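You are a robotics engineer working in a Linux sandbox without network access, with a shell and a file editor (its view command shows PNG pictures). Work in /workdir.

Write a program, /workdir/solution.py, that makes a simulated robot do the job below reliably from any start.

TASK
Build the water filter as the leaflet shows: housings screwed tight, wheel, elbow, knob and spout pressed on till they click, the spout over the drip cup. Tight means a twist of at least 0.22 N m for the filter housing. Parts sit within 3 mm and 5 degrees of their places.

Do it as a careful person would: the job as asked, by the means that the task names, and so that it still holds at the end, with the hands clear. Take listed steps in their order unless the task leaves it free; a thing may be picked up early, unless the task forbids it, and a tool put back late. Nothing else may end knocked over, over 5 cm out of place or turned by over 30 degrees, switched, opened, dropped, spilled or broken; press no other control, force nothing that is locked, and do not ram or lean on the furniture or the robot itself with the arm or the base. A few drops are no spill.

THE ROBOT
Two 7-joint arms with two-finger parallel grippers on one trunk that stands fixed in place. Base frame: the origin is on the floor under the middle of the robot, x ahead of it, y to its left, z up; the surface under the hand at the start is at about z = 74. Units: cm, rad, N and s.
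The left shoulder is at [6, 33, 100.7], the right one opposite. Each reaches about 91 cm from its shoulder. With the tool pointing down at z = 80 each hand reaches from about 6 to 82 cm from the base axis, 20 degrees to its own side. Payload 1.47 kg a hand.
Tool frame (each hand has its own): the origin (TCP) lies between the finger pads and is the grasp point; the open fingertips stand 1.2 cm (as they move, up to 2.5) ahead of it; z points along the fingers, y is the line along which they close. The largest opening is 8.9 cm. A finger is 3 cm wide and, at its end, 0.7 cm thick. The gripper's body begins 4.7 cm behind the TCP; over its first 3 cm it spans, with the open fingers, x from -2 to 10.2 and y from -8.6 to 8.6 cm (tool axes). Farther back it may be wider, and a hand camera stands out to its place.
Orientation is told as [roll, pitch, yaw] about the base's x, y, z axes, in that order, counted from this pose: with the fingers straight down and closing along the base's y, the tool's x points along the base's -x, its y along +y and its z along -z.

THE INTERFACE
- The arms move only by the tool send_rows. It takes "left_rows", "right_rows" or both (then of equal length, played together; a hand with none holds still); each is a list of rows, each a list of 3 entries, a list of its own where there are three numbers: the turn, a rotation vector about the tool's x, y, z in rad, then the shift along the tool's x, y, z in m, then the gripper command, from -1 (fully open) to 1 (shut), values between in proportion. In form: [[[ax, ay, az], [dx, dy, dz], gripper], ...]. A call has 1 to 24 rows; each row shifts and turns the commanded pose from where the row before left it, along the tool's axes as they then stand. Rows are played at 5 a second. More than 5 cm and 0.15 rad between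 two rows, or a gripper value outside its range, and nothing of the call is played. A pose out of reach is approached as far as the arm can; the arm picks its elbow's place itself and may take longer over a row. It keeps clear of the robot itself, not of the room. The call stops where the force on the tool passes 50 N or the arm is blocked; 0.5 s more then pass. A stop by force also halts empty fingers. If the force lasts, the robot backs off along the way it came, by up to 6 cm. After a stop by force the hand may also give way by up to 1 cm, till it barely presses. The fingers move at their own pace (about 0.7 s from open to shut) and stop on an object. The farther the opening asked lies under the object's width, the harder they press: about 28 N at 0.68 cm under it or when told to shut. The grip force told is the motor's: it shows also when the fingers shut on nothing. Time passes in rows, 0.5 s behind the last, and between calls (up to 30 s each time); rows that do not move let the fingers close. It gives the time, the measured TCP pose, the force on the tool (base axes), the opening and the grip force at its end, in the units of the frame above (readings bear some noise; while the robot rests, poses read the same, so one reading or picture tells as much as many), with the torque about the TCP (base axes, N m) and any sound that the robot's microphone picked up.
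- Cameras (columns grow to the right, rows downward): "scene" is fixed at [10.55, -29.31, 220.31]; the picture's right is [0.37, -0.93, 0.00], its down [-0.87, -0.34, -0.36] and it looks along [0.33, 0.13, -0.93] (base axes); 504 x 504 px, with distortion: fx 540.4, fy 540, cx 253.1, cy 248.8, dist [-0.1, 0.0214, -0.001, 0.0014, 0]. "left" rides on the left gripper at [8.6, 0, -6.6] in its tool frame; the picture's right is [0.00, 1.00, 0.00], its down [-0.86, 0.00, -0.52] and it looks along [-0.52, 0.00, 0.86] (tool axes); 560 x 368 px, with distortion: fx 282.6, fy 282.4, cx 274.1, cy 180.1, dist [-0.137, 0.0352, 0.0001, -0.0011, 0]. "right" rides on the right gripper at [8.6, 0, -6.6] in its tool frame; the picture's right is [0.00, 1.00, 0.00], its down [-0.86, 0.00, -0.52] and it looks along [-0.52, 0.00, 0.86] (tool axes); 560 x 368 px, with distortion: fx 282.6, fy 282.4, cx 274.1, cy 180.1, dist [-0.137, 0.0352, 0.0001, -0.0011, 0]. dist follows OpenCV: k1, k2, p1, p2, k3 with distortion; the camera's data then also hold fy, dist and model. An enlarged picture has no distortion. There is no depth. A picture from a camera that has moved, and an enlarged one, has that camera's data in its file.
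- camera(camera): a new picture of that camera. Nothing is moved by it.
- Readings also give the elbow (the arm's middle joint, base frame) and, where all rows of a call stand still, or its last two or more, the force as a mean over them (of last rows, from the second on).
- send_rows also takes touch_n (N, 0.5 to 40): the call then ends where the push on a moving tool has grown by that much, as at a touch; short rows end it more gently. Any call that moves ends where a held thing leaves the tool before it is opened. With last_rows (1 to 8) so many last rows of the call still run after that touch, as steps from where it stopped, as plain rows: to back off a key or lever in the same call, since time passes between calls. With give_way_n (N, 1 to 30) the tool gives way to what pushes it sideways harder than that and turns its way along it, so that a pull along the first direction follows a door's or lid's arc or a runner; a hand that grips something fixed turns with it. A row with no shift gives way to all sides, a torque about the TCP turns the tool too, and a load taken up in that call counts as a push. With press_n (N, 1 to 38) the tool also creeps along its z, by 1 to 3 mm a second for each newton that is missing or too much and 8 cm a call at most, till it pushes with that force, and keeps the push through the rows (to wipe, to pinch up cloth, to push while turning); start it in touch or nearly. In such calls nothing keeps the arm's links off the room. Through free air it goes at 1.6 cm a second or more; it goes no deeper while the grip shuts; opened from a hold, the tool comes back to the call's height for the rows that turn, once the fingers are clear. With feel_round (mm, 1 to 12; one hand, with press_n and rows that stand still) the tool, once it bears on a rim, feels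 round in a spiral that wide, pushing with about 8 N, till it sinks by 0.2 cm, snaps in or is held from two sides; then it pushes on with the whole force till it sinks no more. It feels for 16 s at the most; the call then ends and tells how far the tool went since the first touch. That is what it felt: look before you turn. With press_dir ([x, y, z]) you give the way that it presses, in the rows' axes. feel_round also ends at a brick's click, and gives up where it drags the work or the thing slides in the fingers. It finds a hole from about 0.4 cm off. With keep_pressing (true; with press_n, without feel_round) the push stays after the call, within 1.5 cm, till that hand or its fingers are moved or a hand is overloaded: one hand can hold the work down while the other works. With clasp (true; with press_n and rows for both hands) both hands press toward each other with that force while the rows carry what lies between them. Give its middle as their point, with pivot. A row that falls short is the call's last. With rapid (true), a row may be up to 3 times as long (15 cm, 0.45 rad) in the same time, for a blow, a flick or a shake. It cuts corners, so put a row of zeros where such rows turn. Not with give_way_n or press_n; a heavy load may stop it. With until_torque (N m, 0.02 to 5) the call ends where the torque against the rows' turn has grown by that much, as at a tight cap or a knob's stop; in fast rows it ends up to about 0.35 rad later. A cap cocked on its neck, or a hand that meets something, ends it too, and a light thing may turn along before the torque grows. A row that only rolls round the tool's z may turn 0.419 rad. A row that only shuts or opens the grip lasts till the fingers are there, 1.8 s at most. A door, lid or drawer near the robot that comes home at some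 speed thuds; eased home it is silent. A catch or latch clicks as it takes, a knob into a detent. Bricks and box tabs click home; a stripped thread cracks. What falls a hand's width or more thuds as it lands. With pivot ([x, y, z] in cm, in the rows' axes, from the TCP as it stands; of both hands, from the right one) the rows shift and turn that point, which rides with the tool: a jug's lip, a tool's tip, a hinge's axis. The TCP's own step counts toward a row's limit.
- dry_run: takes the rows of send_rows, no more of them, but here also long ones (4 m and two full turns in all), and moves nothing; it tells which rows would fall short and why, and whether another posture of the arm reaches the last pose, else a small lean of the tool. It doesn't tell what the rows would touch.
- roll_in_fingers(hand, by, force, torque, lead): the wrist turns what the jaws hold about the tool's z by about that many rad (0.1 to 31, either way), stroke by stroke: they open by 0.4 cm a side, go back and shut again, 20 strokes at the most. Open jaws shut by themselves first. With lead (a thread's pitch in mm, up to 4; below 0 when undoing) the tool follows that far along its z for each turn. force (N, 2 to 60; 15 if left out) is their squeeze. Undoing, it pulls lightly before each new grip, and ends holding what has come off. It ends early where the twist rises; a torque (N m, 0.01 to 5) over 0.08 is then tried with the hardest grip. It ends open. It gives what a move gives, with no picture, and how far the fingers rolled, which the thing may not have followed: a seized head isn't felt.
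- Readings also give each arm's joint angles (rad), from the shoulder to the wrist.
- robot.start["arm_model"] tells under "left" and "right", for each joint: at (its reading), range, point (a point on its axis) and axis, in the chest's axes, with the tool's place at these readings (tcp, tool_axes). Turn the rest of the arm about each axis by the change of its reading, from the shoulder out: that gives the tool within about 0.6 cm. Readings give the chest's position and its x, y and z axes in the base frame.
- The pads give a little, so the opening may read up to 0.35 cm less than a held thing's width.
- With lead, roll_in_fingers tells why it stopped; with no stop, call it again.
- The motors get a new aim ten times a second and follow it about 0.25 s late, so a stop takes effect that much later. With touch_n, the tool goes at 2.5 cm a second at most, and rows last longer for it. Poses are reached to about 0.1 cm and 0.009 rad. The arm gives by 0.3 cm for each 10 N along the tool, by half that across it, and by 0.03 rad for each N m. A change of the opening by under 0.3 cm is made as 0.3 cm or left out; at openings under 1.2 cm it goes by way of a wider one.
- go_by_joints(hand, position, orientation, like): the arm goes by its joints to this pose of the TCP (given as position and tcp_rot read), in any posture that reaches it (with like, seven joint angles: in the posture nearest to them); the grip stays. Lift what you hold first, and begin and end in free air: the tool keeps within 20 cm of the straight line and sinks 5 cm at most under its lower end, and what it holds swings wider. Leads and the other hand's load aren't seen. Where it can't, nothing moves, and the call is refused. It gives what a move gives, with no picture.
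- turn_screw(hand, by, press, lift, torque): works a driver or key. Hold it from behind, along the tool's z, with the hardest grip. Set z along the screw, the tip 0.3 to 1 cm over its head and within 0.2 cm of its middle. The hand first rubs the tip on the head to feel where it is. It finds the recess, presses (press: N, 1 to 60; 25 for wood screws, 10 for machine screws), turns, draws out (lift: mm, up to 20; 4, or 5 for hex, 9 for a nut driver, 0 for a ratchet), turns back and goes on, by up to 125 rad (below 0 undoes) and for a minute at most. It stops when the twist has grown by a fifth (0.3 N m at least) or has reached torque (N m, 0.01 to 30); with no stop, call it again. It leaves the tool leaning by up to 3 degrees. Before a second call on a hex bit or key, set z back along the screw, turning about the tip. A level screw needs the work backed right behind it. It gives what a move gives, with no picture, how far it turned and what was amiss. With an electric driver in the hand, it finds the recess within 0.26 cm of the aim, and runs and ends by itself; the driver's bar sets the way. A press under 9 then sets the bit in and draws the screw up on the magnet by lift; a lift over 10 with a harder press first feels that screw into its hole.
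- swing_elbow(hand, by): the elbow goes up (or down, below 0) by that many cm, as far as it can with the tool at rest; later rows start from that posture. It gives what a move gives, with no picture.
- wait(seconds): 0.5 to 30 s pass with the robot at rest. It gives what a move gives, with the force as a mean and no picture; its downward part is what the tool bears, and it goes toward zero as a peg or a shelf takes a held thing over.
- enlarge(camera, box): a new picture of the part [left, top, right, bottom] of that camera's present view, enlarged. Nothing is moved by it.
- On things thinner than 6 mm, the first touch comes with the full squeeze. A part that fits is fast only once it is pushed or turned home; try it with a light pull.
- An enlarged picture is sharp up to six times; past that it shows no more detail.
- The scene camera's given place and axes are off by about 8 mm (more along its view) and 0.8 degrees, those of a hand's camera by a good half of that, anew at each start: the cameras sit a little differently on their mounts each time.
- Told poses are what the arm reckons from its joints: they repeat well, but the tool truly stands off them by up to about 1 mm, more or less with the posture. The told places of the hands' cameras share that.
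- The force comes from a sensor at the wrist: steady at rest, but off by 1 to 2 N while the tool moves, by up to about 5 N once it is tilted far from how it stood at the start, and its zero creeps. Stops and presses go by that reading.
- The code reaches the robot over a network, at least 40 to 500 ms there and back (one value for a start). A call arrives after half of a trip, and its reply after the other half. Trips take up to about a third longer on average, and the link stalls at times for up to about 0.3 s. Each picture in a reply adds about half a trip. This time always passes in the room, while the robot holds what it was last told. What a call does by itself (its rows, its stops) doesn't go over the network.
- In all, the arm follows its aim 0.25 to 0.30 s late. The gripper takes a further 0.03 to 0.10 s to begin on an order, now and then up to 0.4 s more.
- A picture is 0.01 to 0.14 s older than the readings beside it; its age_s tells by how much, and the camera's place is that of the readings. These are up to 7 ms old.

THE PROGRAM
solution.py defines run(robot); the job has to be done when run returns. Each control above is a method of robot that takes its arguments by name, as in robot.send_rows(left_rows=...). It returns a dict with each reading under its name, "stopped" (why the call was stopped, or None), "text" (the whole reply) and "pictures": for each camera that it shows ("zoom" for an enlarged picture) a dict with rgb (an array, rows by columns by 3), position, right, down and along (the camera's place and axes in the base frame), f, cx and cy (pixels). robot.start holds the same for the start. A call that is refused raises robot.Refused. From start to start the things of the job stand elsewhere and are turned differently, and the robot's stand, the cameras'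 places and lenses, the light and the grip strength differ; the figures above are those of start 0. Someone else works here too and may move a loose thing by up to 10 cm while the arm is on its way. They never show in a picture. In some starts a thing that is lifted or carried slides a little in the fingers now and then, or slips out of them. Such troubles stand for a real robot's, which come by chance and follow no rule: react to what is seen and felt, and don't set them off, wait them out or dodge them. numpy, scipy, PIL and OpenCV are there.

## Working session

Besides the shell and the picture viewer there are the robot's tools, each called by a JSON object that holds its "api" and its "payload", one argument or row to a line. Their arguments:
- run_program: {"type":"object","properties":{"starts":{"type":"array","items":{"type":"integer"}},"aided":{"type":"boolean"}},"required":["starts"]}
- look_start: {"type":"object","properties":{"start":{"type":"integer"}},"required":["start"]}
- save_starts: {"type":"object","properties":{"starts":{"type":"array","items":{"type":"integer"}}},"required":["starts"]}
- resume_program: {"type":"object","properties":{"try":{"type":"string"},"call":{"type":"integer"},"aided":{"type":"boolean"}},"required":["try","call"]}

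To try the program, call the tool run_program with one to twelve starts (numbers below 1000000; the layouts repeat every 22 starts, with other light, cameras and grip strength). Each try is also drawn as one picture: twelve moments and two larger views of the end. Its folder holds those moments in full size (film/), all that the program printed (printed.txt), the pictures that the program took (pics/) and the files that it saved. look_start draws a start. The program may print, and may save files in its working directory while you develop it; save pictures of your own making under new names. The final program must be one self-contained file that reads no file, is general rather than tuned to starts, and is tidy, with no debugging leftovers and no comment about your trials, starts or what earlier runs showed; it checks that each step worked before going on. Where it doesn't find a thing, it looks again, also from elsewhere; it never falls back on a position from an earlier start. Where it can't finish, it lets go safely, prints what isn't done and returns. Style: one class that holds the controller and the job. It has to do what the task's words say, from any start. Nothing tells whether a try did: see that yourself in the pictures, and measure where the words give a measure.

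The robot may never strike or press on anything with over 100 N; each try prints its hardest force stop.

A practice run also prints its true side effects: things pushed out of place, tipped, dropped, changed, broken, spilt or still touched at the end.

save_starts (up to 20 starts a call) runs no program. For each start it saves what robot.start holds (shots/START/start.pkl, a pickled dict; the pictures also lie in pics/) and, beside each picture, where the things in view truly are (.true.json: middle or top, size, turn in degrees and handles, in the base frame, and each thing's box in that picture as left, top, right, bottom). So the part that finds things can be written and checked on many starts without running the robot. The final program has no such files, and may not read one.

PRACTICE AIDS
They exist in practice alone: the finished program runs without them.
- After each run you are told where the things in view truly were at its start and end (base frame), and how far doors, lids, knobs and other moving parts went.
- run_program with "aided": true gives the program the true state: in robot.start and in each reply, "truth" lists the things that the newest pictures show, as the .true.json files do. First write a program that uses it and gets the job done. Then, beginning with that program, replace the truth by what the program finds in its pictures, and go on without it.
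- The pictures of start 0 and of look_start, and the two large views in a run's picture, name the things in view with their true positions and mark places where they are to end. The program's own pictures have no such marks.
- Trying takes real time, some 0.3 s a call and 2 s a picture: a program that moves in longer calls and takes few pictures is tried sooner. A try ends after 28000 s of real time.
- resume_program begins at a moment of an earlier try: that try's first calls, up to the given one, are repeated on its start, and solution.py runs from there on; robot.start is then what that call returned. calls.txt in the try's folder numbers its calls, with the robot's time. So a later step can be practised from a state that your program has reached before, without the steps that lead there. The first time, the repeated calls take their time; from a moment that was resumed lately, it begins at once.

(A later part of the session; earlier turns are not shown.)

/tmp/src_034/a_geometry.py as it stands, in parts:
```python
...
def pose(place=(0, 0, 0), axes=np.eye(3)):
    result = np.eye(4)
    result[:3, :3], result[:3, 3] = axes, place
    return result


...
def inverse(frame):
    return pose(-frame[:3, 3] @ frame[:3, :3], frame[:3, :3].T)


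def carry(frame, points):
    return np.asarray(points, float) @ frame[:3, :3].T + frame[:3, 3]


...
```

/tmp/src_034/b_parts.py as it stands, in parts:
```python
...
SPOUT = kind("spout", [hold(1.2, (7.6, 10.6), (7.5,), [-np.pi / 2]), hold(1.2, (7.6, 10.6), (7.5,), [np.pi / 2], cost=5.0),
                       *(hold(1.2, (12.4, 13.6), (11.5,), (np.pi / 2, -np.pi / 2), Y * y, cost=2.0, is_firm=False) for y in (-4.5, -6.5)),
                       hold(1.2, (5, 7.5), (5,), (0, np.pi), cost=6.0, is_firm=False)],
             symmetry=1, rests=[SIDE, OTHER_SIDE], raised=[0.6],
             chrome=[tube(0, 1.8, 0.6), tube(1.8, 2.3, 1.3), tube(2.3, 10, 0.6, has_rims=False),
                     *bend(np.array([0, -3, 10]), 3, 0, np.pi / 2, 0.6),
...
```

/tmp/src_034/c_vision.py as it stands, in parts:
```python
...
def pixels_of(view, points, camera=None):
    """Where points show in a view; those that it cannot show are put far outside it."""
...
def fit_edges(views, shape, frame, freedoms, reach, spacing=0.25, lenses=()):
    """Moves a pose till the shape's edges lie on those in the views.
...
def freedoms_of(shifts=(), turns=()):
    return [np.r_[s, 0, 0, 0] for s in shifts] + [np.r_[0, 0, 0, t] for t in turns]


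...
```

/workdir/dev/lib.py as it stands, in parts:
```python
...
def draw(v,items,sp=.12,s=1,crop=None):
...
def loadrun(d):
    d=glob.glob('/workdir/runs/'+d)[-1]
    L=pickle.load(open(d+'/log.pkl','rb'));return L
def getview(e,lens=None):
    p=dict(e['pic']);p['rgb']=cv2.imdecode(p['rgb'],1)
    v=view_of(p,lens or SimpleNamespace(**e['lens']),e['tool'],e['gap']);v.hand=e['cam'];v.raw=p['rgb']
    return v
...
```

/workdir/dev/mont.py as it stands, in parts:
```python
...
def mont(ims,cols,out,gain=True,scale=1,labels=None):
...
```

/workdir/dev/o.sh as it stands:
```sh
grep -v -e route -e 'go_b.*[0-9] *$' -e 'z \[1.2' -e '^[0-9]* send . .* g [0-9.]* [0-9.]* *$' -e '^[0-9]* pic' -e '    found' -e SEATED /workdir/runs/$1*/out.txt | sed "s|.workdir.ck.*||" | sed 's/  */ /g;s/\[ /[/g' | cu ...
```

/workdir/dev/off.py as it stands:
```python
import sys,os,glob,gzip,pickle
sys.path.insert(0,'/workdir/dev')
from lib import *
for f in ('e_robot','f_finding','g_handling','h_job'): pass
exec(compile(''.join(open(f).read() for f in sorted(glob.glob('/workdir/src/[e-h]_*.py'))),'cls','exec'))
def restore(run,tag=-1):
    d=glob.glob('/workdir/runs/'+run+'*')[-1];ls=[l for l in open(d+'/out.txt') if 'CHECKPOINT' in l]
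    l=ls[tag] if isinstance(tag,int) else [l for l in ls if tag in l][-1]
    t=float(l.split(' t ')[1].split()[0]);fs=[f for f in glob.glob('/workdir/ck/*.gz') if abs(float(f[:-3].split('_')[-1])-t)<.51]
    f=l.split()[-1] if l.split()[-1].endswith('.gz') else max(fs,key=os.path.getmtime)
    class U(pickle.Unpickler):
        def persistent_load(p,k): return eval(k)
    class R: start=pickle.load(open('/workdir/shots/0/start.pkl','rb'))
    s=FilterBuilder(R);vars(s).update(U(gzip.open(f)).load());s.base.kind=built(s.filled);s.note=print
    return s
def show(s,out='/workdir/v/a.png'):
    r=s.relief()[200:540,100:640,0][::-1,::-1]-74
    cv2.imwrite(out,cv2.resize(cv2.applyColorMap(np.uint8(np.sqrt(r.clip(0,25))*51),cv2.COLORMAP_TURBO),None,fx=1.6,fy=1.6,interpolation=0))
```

```bash
cd /workdir; sh dev/o.sh 034_start27 230 | awk '/TAKE spout right|TAKE spout left/{f=1} f' | head -75
```

```text
 TAKE spout right cost 1.2 lean 15 w 1.2 [72.06 -39.43 74.6 ]
 refit spout [-0. -0.18 0. ] 0.69
 refit base [-0.08 0.02 0. ] 0.75
 load [0.02 -0.01 -0. ] [0. -0. 0.] 0.71
 load [-0.5 -0.05 0.15] [0.01 -0.04 0.01] 0.75
 load [-0.33 -0.03 0.55] [0. -0.01 0.01] 0.67
 off [-0.19 -0.42 -4.39]
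 refit base [-0.01 -0.01 0. ] 0.76
 load [-0.04 0.12 0. ] [-0.01 -0. 0. ] 0.75
 load [-0.08 0.14 0.09] [-0.01 -0.01 -0. ] 0.71
 load [-0.4 0.16 0.6 ] [-0.02 -0.02 -0. ] 0.7
 off [0.12 -0.17 -2.31]
562 send r {'touch_n': 5} p [34.22 -2.84 89. ] F [-0.5 0.3 0.5] M [-0.04 -0.02 -0.01] g 1.19 22.7 stopped in row 7 (right hand): TOUCH
 height [0.03 -0.08 1.56]
563 send r {'press_n': 8, 'feel_round': 3} p [34.38 -2.83 88.91] F [-2.3 3.3 7. ] M [0.11 0.1 -0.02] g 1.19 22.9 the right tool went since the first touch: [0.13, -0.06, -0.07]
 height 1.4617954474862955
 refit base [0.01 -0.01 0. ] 0.78
 load [-0.03 0.05 0. ] [-0. -0. 0.] 0.76
 load [-0.1 0.06 0.13] [-0.01 -0. 0. ] 0.72
 load [-0.4 0.08 0.63] [-0. -0.02 0.03] 0.69
 off [-0.23 0.4 -3.09]
 refit base [0. 0.02 0. ] 0.77
 load [-0.02 -0.03 0. ] [0. -0. -0.] 0.76
 load [-0.08 -0.04 0.1 ] [0.01 -0.01 0.03] 0.72
 load [-0.39 -0.01 0.62] [0. -0.02 0.03] 0.69
 off [0.01 -0.07 -2.27]
569 send r {'touch_n': 5} p [34.21 -2.72 88.89] F [-0.9 0. 0.7] M [-0.04 -0.08 0.02] g 1.19 23.0 stopped in row 7 (right hand): TOUCH
 height [0.04 -0.01 1.43]
570 send r {'press_n': 8, 'feel_round': 3} p [34.22 -2.41 88.76] F [-1.9 -0.3 8. ] M [-0.39 0.12 -0.05] g 1.19 22.7 the right tool went since the first touch: [-0.05, 0.24, -0.14]
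 height 1.3103530810980715
 refit base [-0.01 -0.02 0. ] 0.76
 load [0.46 0.02 -0. ] [-0. 0. 0.] 0.69
 load [0.5 0.01 0.07] [-0. 0.05 -0.01] 0.7
 load [0.22 -0.01 0.57] [-0. 0.04 -0.02] 0.67
 off [0. 0.25 -3.12]
 refit base [0.03 0.04 0. ] 0.77
 load [0.01 0.01 0. ] [-0. -0. -0.] 0.71
 load [-0.03 0.04 0.07] [0. -0. 0.04] 0.64
 load [-0.32 0.01 0.61] [-0. -0.01 -0.02] 0.69
 off [0.06 -0. -2.36]
576 send r {'touch_n': 5} p [34.19 -2.63 88.82] F [-0.7 0.4 0.5] M [-0.1 -0.07 0.01] g 1.19 22.6 stopped in row 8 (right hand): TOUCH
 height [0.04 -0.03 1.39]
577 send r {'press_n': 8, 'feel_round': 3} p [34.13 -2.52 88.71] F [-0.7 -0.6 8. ] M [-0.3 -0.1 0. ] g 1.19 23.3 the right tool went since the first touch: [-0.06, 0.06, -0.09]
 height 1.27319284998471
 FAILURE the spout does not go into its place
580 send r {'touch_n': 5} p [34.02 -2.57 88.72] F [-0.5 0.3 -0.3] M [-0.02 -0.1 0. ] g 1.19 22.7 stopped in row 14 (right hand): TOUCH
 refit base [0. 0.03 0. ] 0.74
 refit spout [0.2 -0.12 0. ] 0.15
 refit spout [0.13 -0.25 0. ] 0.13
 FALLEN spout [37.87 7.44 76.27] tilt 110.0 0.7 flat False reach 14
 TRUE ([34.1, -4.0, 82.5], 0) ([34.0, -3.9, 80.0], 1) ([34.1, -4.0, 77.8], 0)
 FALLEN spout [37.85 7.46 76.3 ] tilt 111.0 0.72 flat False reach 3
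 TRUE ([34.1, -4.0, 82.5], 0) ([34.0, -3.9, 80.0], 1) ([34.1, -4.0, 77.8], 0)
 FAILURE no hand can get at the spout
 FALLEN spout [37.86 7.43 76.27] tilt 112.0 0.73 flat False reach 3
 TRUE ([34.1, -4.0, 82.5], 0) ([34.0, -3.9, 80.0], 1) ([34.1, -4.0, 77.8], 0)
 refit base [-0.04 0.04 0. ] 0.73
 refit spout [0.03 -0.01 -0.02] 0.7
 FAILURE no hand can get at the spout
 FALLEN spout [37.98 7.35 76.28] tilt 111.0 0.7 flat False reach 3
 TRUE ([34.1, -4.0, 82.5], 0) ([34.0, -3.9, 80.0], 1) ([34.1, -4.0, 77.8], 0)
 refit base [0.07 -0.1 0. ] 0.72
 refit spout [0.01 -0.03 -0.06] 0.69
 FAILURE no hand can get at the spout
 FALLEN spout [37.85 7.41 76.31] tilt 112.0 0.71 flat False reach 3
 TRUE ([34.1, -4.0, 82.5], 0) ([34.0, -3.9, 80.0], 1) ([34.1, -4.0, 77.8], 0)
 refit base [-0. 0.07 0. ] 0.74
 refit spout [0.06 -0.05 -0.03] 0.69
 FAILURE no hand can get at the spout
 FALLEN spout [37.92 7.39 76.32] tilt 114.0 0.72 flat False reach 3
 TRUE ([34.1, -4.0, 82.5], 0) ([34.0, -3.9, 80.0], 1) ([34.1, -4.0, 77.8], 0)
 refit base [0.01 -0.04 0. ] 0.7
 refit spout [-0.02 -0.06 -0.17] 0.67
 FAILURE no hand can get at the spout
 ENOUGH
```

```bash
cd /workdir; for n in 24 28 40 22 41; do echo "== $n"; sh dev/o.sh 034_start$n 200 | tac | awk '{print} /TAKE spout (right|left)/{exit}' | tac | grep -v -e 'refit base' -e SEATS | head -22; done; cd dev; grep -A40 'TAKE spout right' ../runs/034_start27/out.txt | grep pic
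```

```text
== 24
 TAKE spout right cost 3.4 lean 15 w 1.2 [71.46 -42.59 74.59]
 ROUTE right 27433
 refit spout [-0.05 -0.02 0. ] 0.77
 load [-0.11 0. 0. ] [-0. -0. -0.] 0.75
 load [-0.71 -0.02 0.14] [-0. -0.06 -0.01] 0.74
 load [-0.42 0.03 0.59] [-0.01 -0.01 -0.03] 0.69
 off [0.04 0.04 -4.57]
 load [0.02 -0. -0. ] [0. -0. 0.] 0.67
 load [-0.57 0.06 0.1 ] [-0.01 -0.05 -0.02] 0.72
 load [-0.3 0.07 0.58] [-0.01 -0.01 -0.02] 0.65
 off [0.62 -0.08 -2.16]
592 send r {'touch_n': 5} p [65.81 -16.79 89.05] F [-0.6 0.7 0.9] M [-0.11 -0.06 -0.05] g 1.21 24.7 stopped in row 7 (right hand): TOUCH
 height [0.05 0.06 1.54]
593 send r {'press_n': 8, 'feel_round': 3} p [65.78 -16.72 88.95] F [-2.1 -2.1 9.3] M [-0.35 0.03 -0.06] g 1.21 24.8 the right tool went since the first touch: [-0.05, 0.07, -0.09]
 height 1.44634863247866
 load [-0.35 -0. 0.01] [0. -0.01 -0. ] 0.75
 load [-0.5 0.1 0.08] [-0.01 -0.04 -0.02] 0.75
 load [-0.3 0.18 0.62] [-0.02 -0.01 -0.03] 0.7
 off [0.62 -0.18 -2.46]
 load [-0.03 0.01 0. ] [-0. -0. -0.] 0.78
 load [-0.04 0.03 0.04] [-0. -0.01 -0. ] 0.74
 load [-0.39 0.03 0.6 ] [-0. -0.02 0. ] 0.73
== 28
 TAKE spout right cost 1.2 lean 15 w 1.2 [71.36 -42.47 74.66]
 ROUTE right 22277
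 refit spout [-0.05 0.01 0. ] 0.78
 load [-0.03 0.02 0. ] [-0. -0. -0.] 0.77
 load [-0.27 0.01 -0. ] [-0. -0.02 -0. ] 0.75
 load [-0.39 0.03 0.57] [-0. -0.02 -0.01] 0.68
 off [-0.1 0.28 -4.67]
 load [-0.03 -0.03 0. ] [0. -0. -0.] 0.61
 load [0.32 -0.04 0.02] [0. 0.03 -0.02] 0.62
 load [0.1 -0.02 0.59] [-0. 0.02 -0.02] 0.62
 off [-0.26 -0.21 -1.73]
653 send r {'touch_n': 5} p [66.21 -17.13 89.08] F [0.2 -0.5 0.2] M [0.07 -0.01 0.04] g 1.2 26.6 stopped in row 9 (right hand): TOUCH
 height [-0.02 -0.02 1.3 ]
654 send r {'press_n': 8, 'feel_round': 3} p [66.15 -17.11 88.99] F [-0.4 -1.1 7.9] M [0.03 -0.13 0.04] g 1.2 26.9 the right tool went since the first touch: [-0.09, 0.01, -0.09]
 height 1.2221106826631143
 load [-0.07 0.08 -0. ] [-0.01 -0. 0. ] 0.68
 load [-0.21 0.1 0.02] [-0.01 -0.02 -0.01] 0.67
 load [-0.58 0.13 0.57] [-0.01 -0.03 -0.02] 0.65
 off [0.42 0.04 -2.68]
 load [0. 0.05 -0. ] [-0. 0. 0.] 0.67
 load [-0.11 0.05 0.03] [-0.01 -0.01 -0.01] 0.65
 load [-0.49 0.09 0.57] [-0.01 -0.03 -0.01] 0.62
== 40
 TAKE spout right cost 6.6 lean 15 w 1.2 [71.72 -52.57 74.6 ]
 refit spout [-0.15 -0.2 0. ] 0.79
 load [-0.12 0.05 -0.01] [-0. -0. 0.] 0.46
 load [-0.09 0.04 -0.11] [-0. -0. -0.01] 0.48
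 load [-0.32 0.07 0.46] [-0.01 -0.04 -0. ] 0.42
 off [0.27 -0.08 -4.76]
 load [0.02 0.03 -0. ] [-0. 0. -0.] 0.44
 load [-0.04 0.02 -0.04] [-0. -0. 0.] 0.34
 load [-0.26 0.02 0.49] [-0. -0.03 -0. ] 0.36
 off [0. -0. -2.35]
516 send r {'touch_n': 5} p [66.74 -27.09 88.84] F [-1.3 -0.2 0.1] M [-0.06 -0.03 0.01] g 1.2 28.3 stopped in row 6 (right hand): TOUCH
 height [0.02 -0.01 1.76]
517 send r {'press_n': 8, 'feel_round': 3} p [66.91 -27.14 87.41] F [-0.6 0. 0.9] M [-0.05 -0.06 0. ] g 1.2 28.1 the right tool went since the first touch: [0.15, -0.04, -1.48] stopped in row 3 (right
 height 0.32666872283655835
519 send r {'press_n': 22} p [66.99 -27.14 87.18] F [-10.1 -2.7 20.8] M [0.02 0.12 0.01] g 1.2 28.0 heard: snap heard: snap
 refit spout [0.03 -0.05 -0.02] 0.68
 PLACED spout [13.64 2.03 2.88] tilt 0.1 yaw -0.5 0.68
 CHECKPOINT spout call 523 t 1241.2 
 real 815 s, cpu 92 s, sim 1262 s
== 22
 TAKE spout right cost 7.3 lean 15 w 1.2 [71.51 -54.56 74.6 ]
 refit spout [-0.04 -0.29 0. ] 0.65
 load [0.09 0.01 -0. ] [-0. 0. -0.] 0.21
 load [0.21 -0.08 -0.07] [0.01 0.02 -0. ] 0.19
 load [0.19 0.12 0.57] [-0.01 0. -0.01] 0.37
 off [0.08 -0.11 -4.07]
 load [0.06 0.04 -0. ] [-0. 0. -0.] 0.39
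 load [-0.01 0.08 0. ] [-0.01 -0. -0.01] 0.38
 load [0.16 0.21 0.54] [-0.02 0. -0.01] 0.32
 off [0.07 -0.02 -2.28]
614 send r {'touch_n': 5} p [68.23 -27.34 87.45] F [1.6 1.3 1.9] M [-0.01 0.16 -0.02] g 1.2 27.5 stopped in row 15 (right hand): TOUCH
 height [0.09 0.12 -0.39]
616 send r {'press_n': 22} p [68.57 -27.28 87.24] F [-3. 0.5 22. ] M [-0.01 0.18 -0.02] g 1.2 27.7 heard: snap heard: snap
 refit spout [-0.03 -0.2 -0.09] 0.65
 PLACED spout [13.78 1.95 2.81] tilt 1.0 yaw -1.3 0.65
 CHECKPOINT spout call 620 t 1582.2 
 real 901 s, cpu 102 s, sim 1606 s
== 41
 TAKE spout right cost 5.8 lean 15 w 1.2 [71.39 -43.63 74.64]
 ROUTE right 27575
 refit spout [-0.2 -0.05 0. ] 0.74
 load [0.03 -0. -0. ] [-0. 0. -0.] 0.7
 load [-0.65 -0.06 0.17] [0. -0.05 -0.01] 0.68
 load [-0.26 -0.01 0.59] [-0. -0.01 -0.01] 0.64
 off [-0. -0.04 -4.67]
 load [-0.02 0.02 -0. ] [-0. 0. 0.] 0.65
 load [-0.59 0.07 0.09] [-0.01 -0.05 -0. ] 0.63
 load [-0.23 0.04 0.56] [-0. -0. 0.01] 0.6
 off [-0.07 0.1 -2.29]
597 send r {'touch_n': 5} p [65.53 -17.02 87.5 ] F [0.9 1. -0.9] M [-0.11 0.02 -0.04] g 1.22 27.5 stopped in row 13 (right hand): TOUCH
 height [-0.02 0.01 0.26]
598 send r {'press_n': 16} p [65.86 -17.05 87.3 ] F [-1.4 -1.1 13.9] M [-0.16 0.05 -0.04] g 1.22 27.4 heard: snap heard: snap
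 refit spout [-0.61 0.05 -0.69] 0.76
 PLACED spout [13.54 1.39 2.21] tilt 2.9 yaw 0.8 0.76
 CHECKPOINT spout call 602 t 1384.0 
 real 892 s, cpu 115 s, sim 1401 s
551 pic 125 right
558 pic 126 right
560 pic 127 right
565 pic 128 right
567 pic 129 right
```

```bash
cd /workdir/dev; for n in 24 28 41; do tac ../runs/034_start$n/out.txt | awk '{print} /TAKE spout (right|left)/{exit}' | tac | grep ' pic ' | head -4 | tr '\n' ' '; echo; done; cat > t24.py <<'E'
from off import *
ims=[]
for run,ii in eval(sys.argv[1]):
  L=loadrun(run)['pics']
  for i in ii:
    e=L[i];v=getview(e);f=[f for n,f in e['things'] if n=='spout'][0]
    v.blockers=[]
    im=draw(v,[(SPOUT.shape,f)],.25,2.6)
    ims.append(im[330:957,500:950])
mont(ims,len(ims)//2 if len(ims)>4 else len(ims),'/workdir/v/a.png')
E
python t24.py "[('034_start27',[125,126,127,128])]"
```

```text
582 pic 126 right 588 pic 127 right 590 pic 128 right 595 pic 129 right 
643 pic 146 right 649 pic 147 right 651 pic 148 right 656 pic 149 right 
587 pic 123 right 593 pic 124 right 595 pic 125 right 601 pic 126 right 
```

View /workdir/v/a.png

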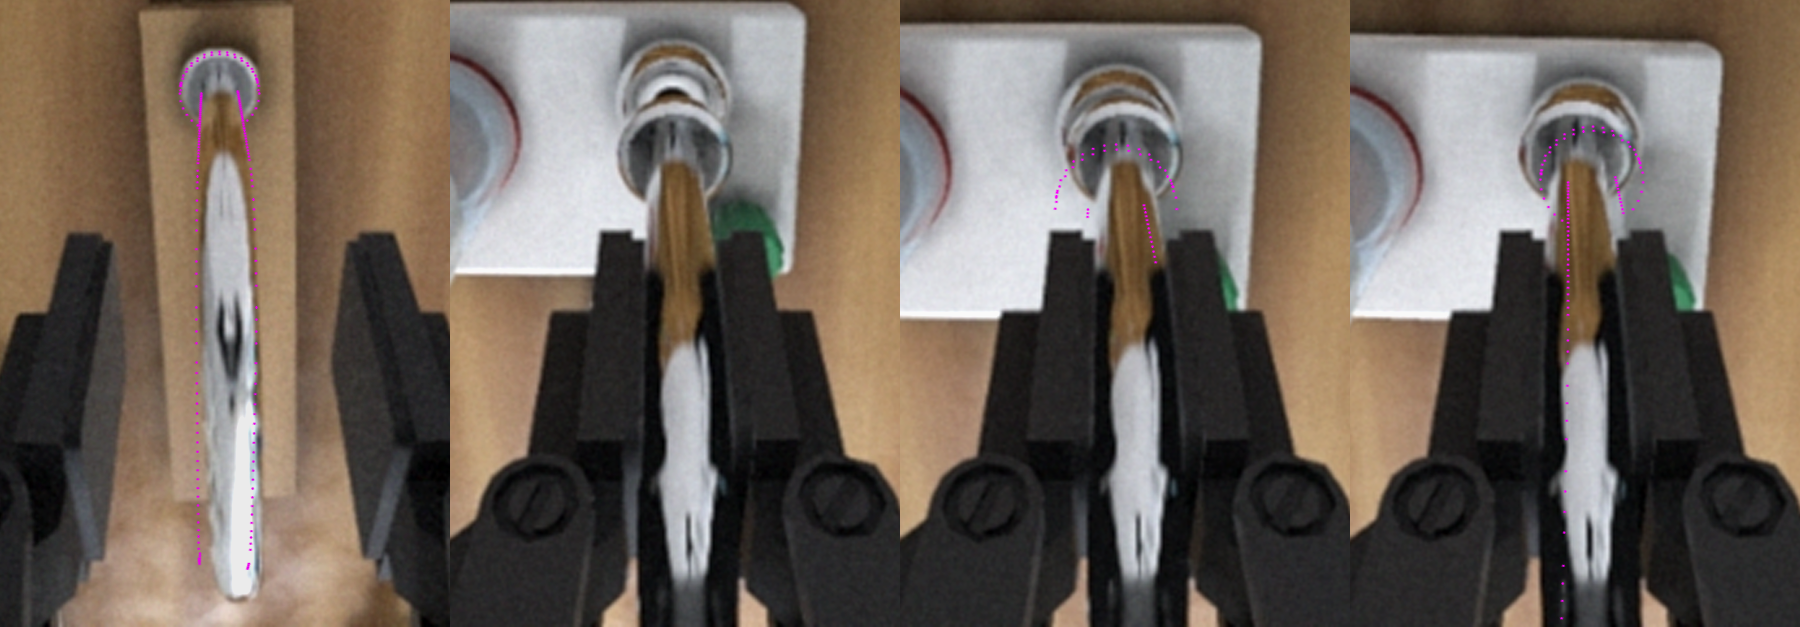

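```bash
cd /workdir/dev; cat > t24.py <<'E'
from off import *
import re
def case(run):
    d=glob.glob('/workdir/runs/'+run)[-1];ls=open(d+'/out.txt').read().split('\n')
    k=max(i for i,l in enumerate(ls) if 'TAKE spout right' in l or 'TAKE spout left' in l);ls=ls[k:]
    pics=[int(l.split()[2]) for l in ls if re.match(r'\d+ pic',l)]
    close=[l for l in ls if re.match(r'\d+ send .  p',l) and float(l.split(' g ')[1].split()[0])<1.5][0]
    p=np.array(close.split('p [')[1].split(']')[0].split(),float)
    L=loadrun(run)['pics'];f=[f for n,f in L[pics[1]]['things'] if n=='spout'][0]
    tool=pose(p,L[pics[0]]['tool'][:3,:3])
    return L,pics,tool,f
if __name__=='__main__':
  ims=[]
  for run in ('034_start27','034_start41','034_start24','034_start28'):
    L,pics,tool,f=case(run)
    f0=[f for n,f in L[pics[0]]['things'] if n=='spout'][0];v=getview(L[pics[0]]);v.blockers=[]
    f1=fit_edges([v],SPOUT.shape,f0,freedoms_of([.4*X,.4*Y],[Z*.4/3.85/3]),.4,.2)[0]
    ih=inverse(tool)@f1
    for i,g in ((pics[0],f1),(pics[1],None)):
        v=getview(L[i]);v.blockers=[]
        if g is None:g=v.tool@ih
        im=draw(v,[(SPOUT.shape,g)],.25,6);c=(pixels_of(v,carry(g,Z*2.3))+.5)*6
        ims.append(cv2.getRectSubPix(im,(400,400),tuple(map(float,c))))
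  mont(ims[::2]+ims[1::2],4,'/workdir/v/a.png')
E
python t24.py
```

```text
(no output)
```

View /workdir/v/a.png

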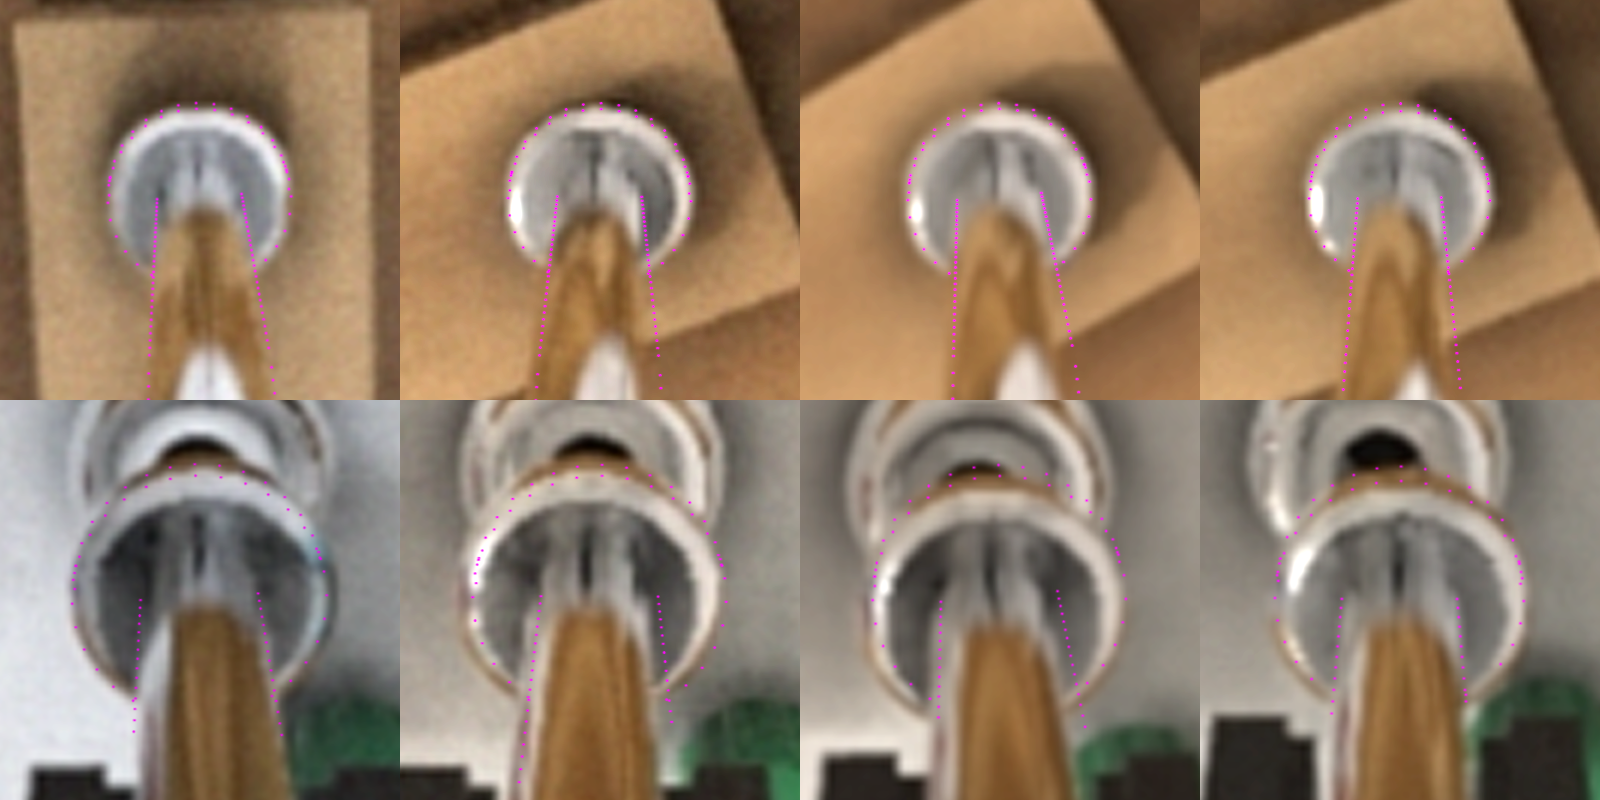

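```bash
cd /workdir; wc -l src/*.py; cat mk.sh; ls runs | tail -12
```

```text
   244 src/a_geometry.py
   212 src/b_parts.py
   587 src/c_vision.py
   326 src/d_planning.py
   157 src/e_robot.py
   247 src/f_finding.py
   174 src/g_handling.py
   261 src/h_job.py
  2208 total
cat src/[a-h]_*.py dev/dbg.py $1 > solution.py; python -m py_compile solution.py
033_start28
033_start38
033_start39
033_start40
034_start22
034_start24
034_start26
034_start27
034_start28
034_start39
034_start40
034_start41
```

```bash
cd /workdir; cat src/h_job.py
```

```text
    # ------------------------------------------------------------ the job

    def move_to_seat(self, thing, seat, relief):
        """The best move of a thing to its seat, or else to its perch; or None.

        A thing that has a perch goes straight to its seat only if it stands and can be held firmly.
        """
        perches = [perch for perch in self.perches if perch.kind is thing.kind]
        ways = [(perch, None) for perch in perches]
        if thing.frame[2, 2] > 0.9 or not perches:
            ways.insert(0, (seat, [grasp for grasp in thing.kind.grasps if grasp.is_firm]))
        for place, choice in ways:
            goals = shifted(goals_at(self.base, place), 0.25 * Z)
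            move = best_move(self.arms, thing, relief, goals, relief, place.depth + 2.5, choice)
            if move:
                return SimpleNamespace(**{**vars(move), "cost": move.cost + 6 * (place is not seat)}, seat=place)
        return None

    def add_perch(self, perch, leeway):
        """Finds the turns in which a part can stand loosely in a socket, to be gripped anew from above."""
        home = last_seat(perch.kind)
        relief, frames, skin_of = self.relief_before(home, []), perch.frame @ turns_of(24), perch.kind.shape.skin
        moves = [self.move_to_seat(thing_at(perch.kind, self.base.frame @ frame), home, relief) for frame in frames]
        costs = np.array([move.cost if move else BLOCKED for move in moves])
        costs += crowding(relief, spread(self.base.frame @ frames, skin_of[skin_of[:, 2] > 2.5]), (0, 0, BLOCKED, 0))
        perch.frames = frames[costs < costs.min() + leeway]
        self.perches.append(perch)

    def relief_before(self, seat, things):
        """The relief with these things, and the filter as it will stand when the seat's turn comes."""
        before = SEATS[:[other is seat for other in SEATS].index(True)]
        return relief_of(self.ground, [thing_at(built(before), self.base.frame), *things])

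    def shift_aside(self, thing, seat):
        """Moves a thing to a free spot, best one from where a hand can take it to its seat. Tells if it could."""
        relief, later = self.relief(thing), self.relief_before(seat, self.others(thing, self.base))
        if best_move(self.arms, thing, relief) is None:
            return False
        options = []
        for rest in thing.kind.rests + thing.kind.tumbles:
            for rank, goals in enumerate(free_places(later, thing.kind, rest, 6)):
                if options and min(cost for cost, _, _ in options) < 4 + 0.5 * rank:
                    break
                for some in [goals] if is_round(thing.kind, rest) else [goals[first::6] for first in range(min(len(goals), 6))]:
                    move = best_move(self.arms, thing, relief, shifted(some, 0.25 * Z), relief, 3)
                    if move:
                        onward = self.move_to_seat(thing_at(thing.kind, shifted(move.goal, -0.25 * Z)), seat, later)
                        options.append((move.cost + 0.5 * rank + (onward.cost if onward else 40 - 8 * rest[2, 2]), move, some))
        if not options:
            return False
        cost, move, goals = min(options, key=lambda option: option[0])
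        self.note("STAGE", thing.kind.name, round(cost, 1), move.goal[:3, 3])
        self.take(move)
        self.lift(HOVER)
        self.set_down(goals if is_round(thing.kind, move.goal) else shifted(move.goal[None], -0.25 * Z))
        return True

    def swing_spout_clear(self, spout, blocked, choice):
        """Turns the standing spout about its stem toward where the blocked thing can be reached. Tells if it could."""
        relief, home, options = self.relief(spout), last_seat(SPOUT), []
        later, neck = self.relief_before(home, self.others(self.base, *self.loose())), SPOUT.shape.skin[SPOUT.shape.skin[:, 2] > 2.5]
        upright = [grasp for grasp in SPOUT.grasps if grasp.tool[2, 2] < -0.6 and abs(grasp.tool[0, 1]) > 0.9]
        moves = list(filter(None, (best_move(self.arms, spout, relief, choice=[grasp]) for grasp in upright)))
        for way in (1, -1):
            sweep = spout.frame @ turns_of(48)[way * np.arange(25)]
            reaches = [(move, reach_along(self.arms[move.hand], relief, move.joints, sweep @ move.grasp.tool, 2.4)) for move in moves]
            for steps in range(2, 25):
                if crowding(relief, spread(sweep[:steps + 1], neck), (1, 1, 0, 0)).any():
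                    break
                turned = thing_at(SPOUT, sweep[steps])
                pick = best_move(self.arms, blocked, relief_of(self.ground, [*self.others(spout, blocked), turned]), choice=choice)
                if pick:
                    onward = self.move_to_seat(turned, home, later)
                    to_base = distance_to(BASE.shape, carry(inverse(self.base.frame) @ turned.frame, neck) * (1, 1, 0)).min()
                    cost = pick.cost + (onward.cost if onward else 30) + 0.5 * max(8 - to_base, 0) - 0.3 * min(steps, 9)
                    options += [(cost + move.cost + (reach <= steps) * (10 + steps - reach), move, sweep[:min(reach, steps + 1)])
                                for move, reach in reaches if reach > 2]
        if options:
            cost, move, sweep = min(options, key=lambda option: option[0])
            self.note("PARK", round(cost, 1), len(sweep))
            self.turn_in_place(move, inverse(sweep[0]) @ sweep)
        return bool(options)

    def clear_way_to(self, blocked, choice=None, lay_down=False):
        """Moves away a part that keeps the hands from the blocked one. Tells if it could.

        The spout is only turned in its stand, unless it is to be laid down.
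        """
        def distance(other):
            return distance_to(other.kind.shape, carry(inverse(other.frame), [middle_of(blocked)]))[0]

        near = sorted((other for other in self.loose() if other is not blocked and distance(other) < 30), key=distance)
        if best_move(self.arms, blocked, self.relief(blocked), choice=choice):
            return False
        for count, other in enumerate(near):
            if best_move(self.arms, blocked, self.relief(blocked, *near[:count + 1]), choice=choice):
                if other.kind is SPOUT and other.frame[2, 2] > 0.9 and not lay_down:
                    return self.swing_spout_clear(other, blocked, choice)
                return self.shift_aside(other, last_seat(other.kind)) or self.clear_way_to(other)
        return False

    def pluck_out(self, thing):
        """Takes a thing out of a tight spot by whatever grip there is room for. Tells if it could."""
        relief, choice = self.relief(thing), rough_grasps(thing)
        rest = pose(-Z * (thing.kind.shape.skin @ thing.frame[2, :3]).min(), thing.frame[:3, :3])
        goals = np.vstack(free_places(relief, thing.kind, rest, 3))
        move = best_move(self.arms, thing, relief, shifted(goals, 0.25 * Z), relief, 3, choice)
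        if move is None:
            return self.clear_way_to(thing, choice)
        self.note("PLUCK", thing.kind.name, round(move.cost, 1))
        self.take(move)
        self.lift(HOVER)
        self.set_down(goals)
        self.things = self.others(thing)
        self.examine([thing])
        return True

    def bring_in_reach(self, thing, seat):
        if not (self.clear_way_to(thing) or self.shift_aside(thing, seat) or self.pluck_out(thing)
                or self.clear_way_to(thing, lay_down=True)):
            raise Failure(f"no hand can get at the {thing.kind.name}", thing)

    def fetch_early(self):
        """Moves the parts out that the growing filter would shut in."""
        for thing in self.loose():
            seat = last_seat(thing.kind)
            fixed = self.others(self.base, *self.loose())
            now = best_move(self.arms, thing, relief_of(self.ground, [self.base, *fixed]))
            later = best_move(self.arms, thing, self.relief_before(seat, fixed))
            if now and (later is None or later.cost > now.cost + 4):
                self.bring_in_reach(thing, seat)
                return False
        return True

    def misfit(self, thing, seat):
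        """How far a part shows from its seat, in units of what a picture can tell."""
        local, middle = inverse(self.base.frame @ seat.frame) @ thing.frame, thing.kind.middle
        yaw = np.abs(np.angle(np.exp(1j * heading(local[:, 0]) * thing.kind.symmetry))) / thing.kind.symmetry
        return max(np.linalg.norm(carry(local, middle) - middle) / 0.55, angle_between(local[:3, 2], Z) / 0.14,
                   yaw / 0.1 * (thing.kind.symmetry <= 2))

    def put_in(self, move):
        thing, seat = move.thing, move.seat
        self.take(move)
        self.fast = [other for other in self.fast if other is not seat]
        self.lift(HOVER)
        goal = self.insert(seat)
        if seat.clicks:
            self.press_home(seat)
        self.let_go()
        self.check_placed(thing, goal if thing.kind is HOUSING else shifted(goal, -Z * seat.drop))

    def fetch(self, candidates, seat):
        """Puts one of the candidates into the seat, or else makes that easier."""
        move = cheapest(self.move_to_seat(thing, seat, self.relief(thing)) for thing in candidates)
        if move:
            self.put_in(move)
        elif not self.clear_way_to(thing_at(seat.kind, shifted(goals_at(self.base, seat)[0], 0.25 * Z))):
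            pick = cheapest(best_move(self.arms, thing, self.relief(thing)) for thing in candidates)
            self.bring_in_reach(pick.thing if pick else candidates[0], seat)

    def advance(self):
        """Takes one step toward filling the first open seat; tells if it is filled."""
        seat = self.open_seats()[0]
        if not self.loose(seat.kind):
            raise Failure(f"no {seat.kind.name} is to be seen")
        thing = min(self.loose(seat.kind), key=lambda thing: self.misfit(thing, seat))
        misfit = self.misfit(thing, seat)
        if misfit < 1 and (among(seat, self.fast) or not seat.clicks and seat.kind is not HOUSING):
            self.things = self.others(thing)
            self.set_filled([*self.filled, seat])
            self.note("SEATED", seat.kind.name)
            return True
        offset = np.linalg.norm((middle_of(thing) - carry(self.base.frame, seat.frame[:3, 3]))[:2])
        if misfit < 2 and seat.kind is HOUSING:
            self.screw_tight(thing, seat)
        elif offset < 2 and 0.7 < abs(thing.frame[2, 2]) < 0.997 and seat.kind is RING:
            self.press_ring_down(thing, seat)
        else:
            self.fetch([thing] if misfit < 6 else self.loose(seat.kind), seat)
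        return False

    def free_hand(self):
        """Puts down what the working hand holds and takes it clear."""
        load, hand = self.load, self.hand
        if load is not None and self.holding():
            self.glide(hand, shifted(self.tool(hand), Z * 4), 1.5, touch_n=15)
            relief = self.relief()
            try:
                self.set_down(np.vstack([goals for rest in load.kind.rests for goals in free_places(relief, load.kind, rest, 4)]))
            except Failure:
                if self.load is not None:
                    self.glide(hand, shifted(self.tool(hand), Z * (TABLE - self.tool(hand)[2, 3])), 0.5, touch_n=5)
                    self.let_go()
            return
        if load is not None:
            self.things, self.load = self.others(load), None
            self.set_opening(hand, max(self.gap(hand), load.grasp.width) + 0.8)
        self.glide(hand, raised(self.tool(hand), HOVER), 1.5, touch_n=15)

    def inspect(self):
        """Looks the filter over from three sides."""
        self.review(self.views_of(carry(self.base.frame, (0, -2, 8)), 32, 3))
        return True

    def persist(self, step):
        """Repeats a step till it tells that it is done, and sets right what went wrong on the way."""
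        failure, point = None, None
        for _ in range(12):
            try:
                if point is not None:
                    self.free_hand()
                    self.look_again(point, failure.suspect)
                    point = None
                if step():
                    return
            except Failure as trouble:
                print(f"Trying again: {trouble}.")
                self.note("FAILURE", trouble)
                failure, point = trouble, self.tool(self.hand)[:3, 3]
        raise failure or Failure("a part cannot be brought to its place")

    def build(self):
        self.survey()
        self.add_perch(seat(ELBOW, STAGES[1], 14.15, 1.27), 2)
        self.add_perch(seat(SPOUT, OUTLET, 3.2, 1.6), 7)
        self.note("SURVEYED")
        self.persist(self.fetch_early)
        self.fill_seats()

    def fill_seats(self):
        for _ in range(2 * len(SEATS)):
            if self.open_seats():
                self.persist(self.advance)
                if not self.open_seats():
                    self.persist(self.inspect)

    def withdraw(self):
        """Lets go of all and folds both arms back, as far as that can be."""
        with suppress(Failure):
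            if self.load is not None:
                self.free_hand()
        for hand in sorted(HANDS, key=lambda hand: hand != self.hand):
            with suppress(Failure):
                self.follow(hand, parked(self.joints(hand)), None)

    def work(self):
        try:
            self.build()
        except Failure as failure:
            print(f"Giving up: {failure}.")
        self.withdraw()
        if self.open_seats():
            print("Not in place:", ", ".join(seat.kind.name for seat in self.open_seats()) + ".")
        else:
            print("The water filter is built.")


def run(robot):
    FilterBuilder(robot).work()
```

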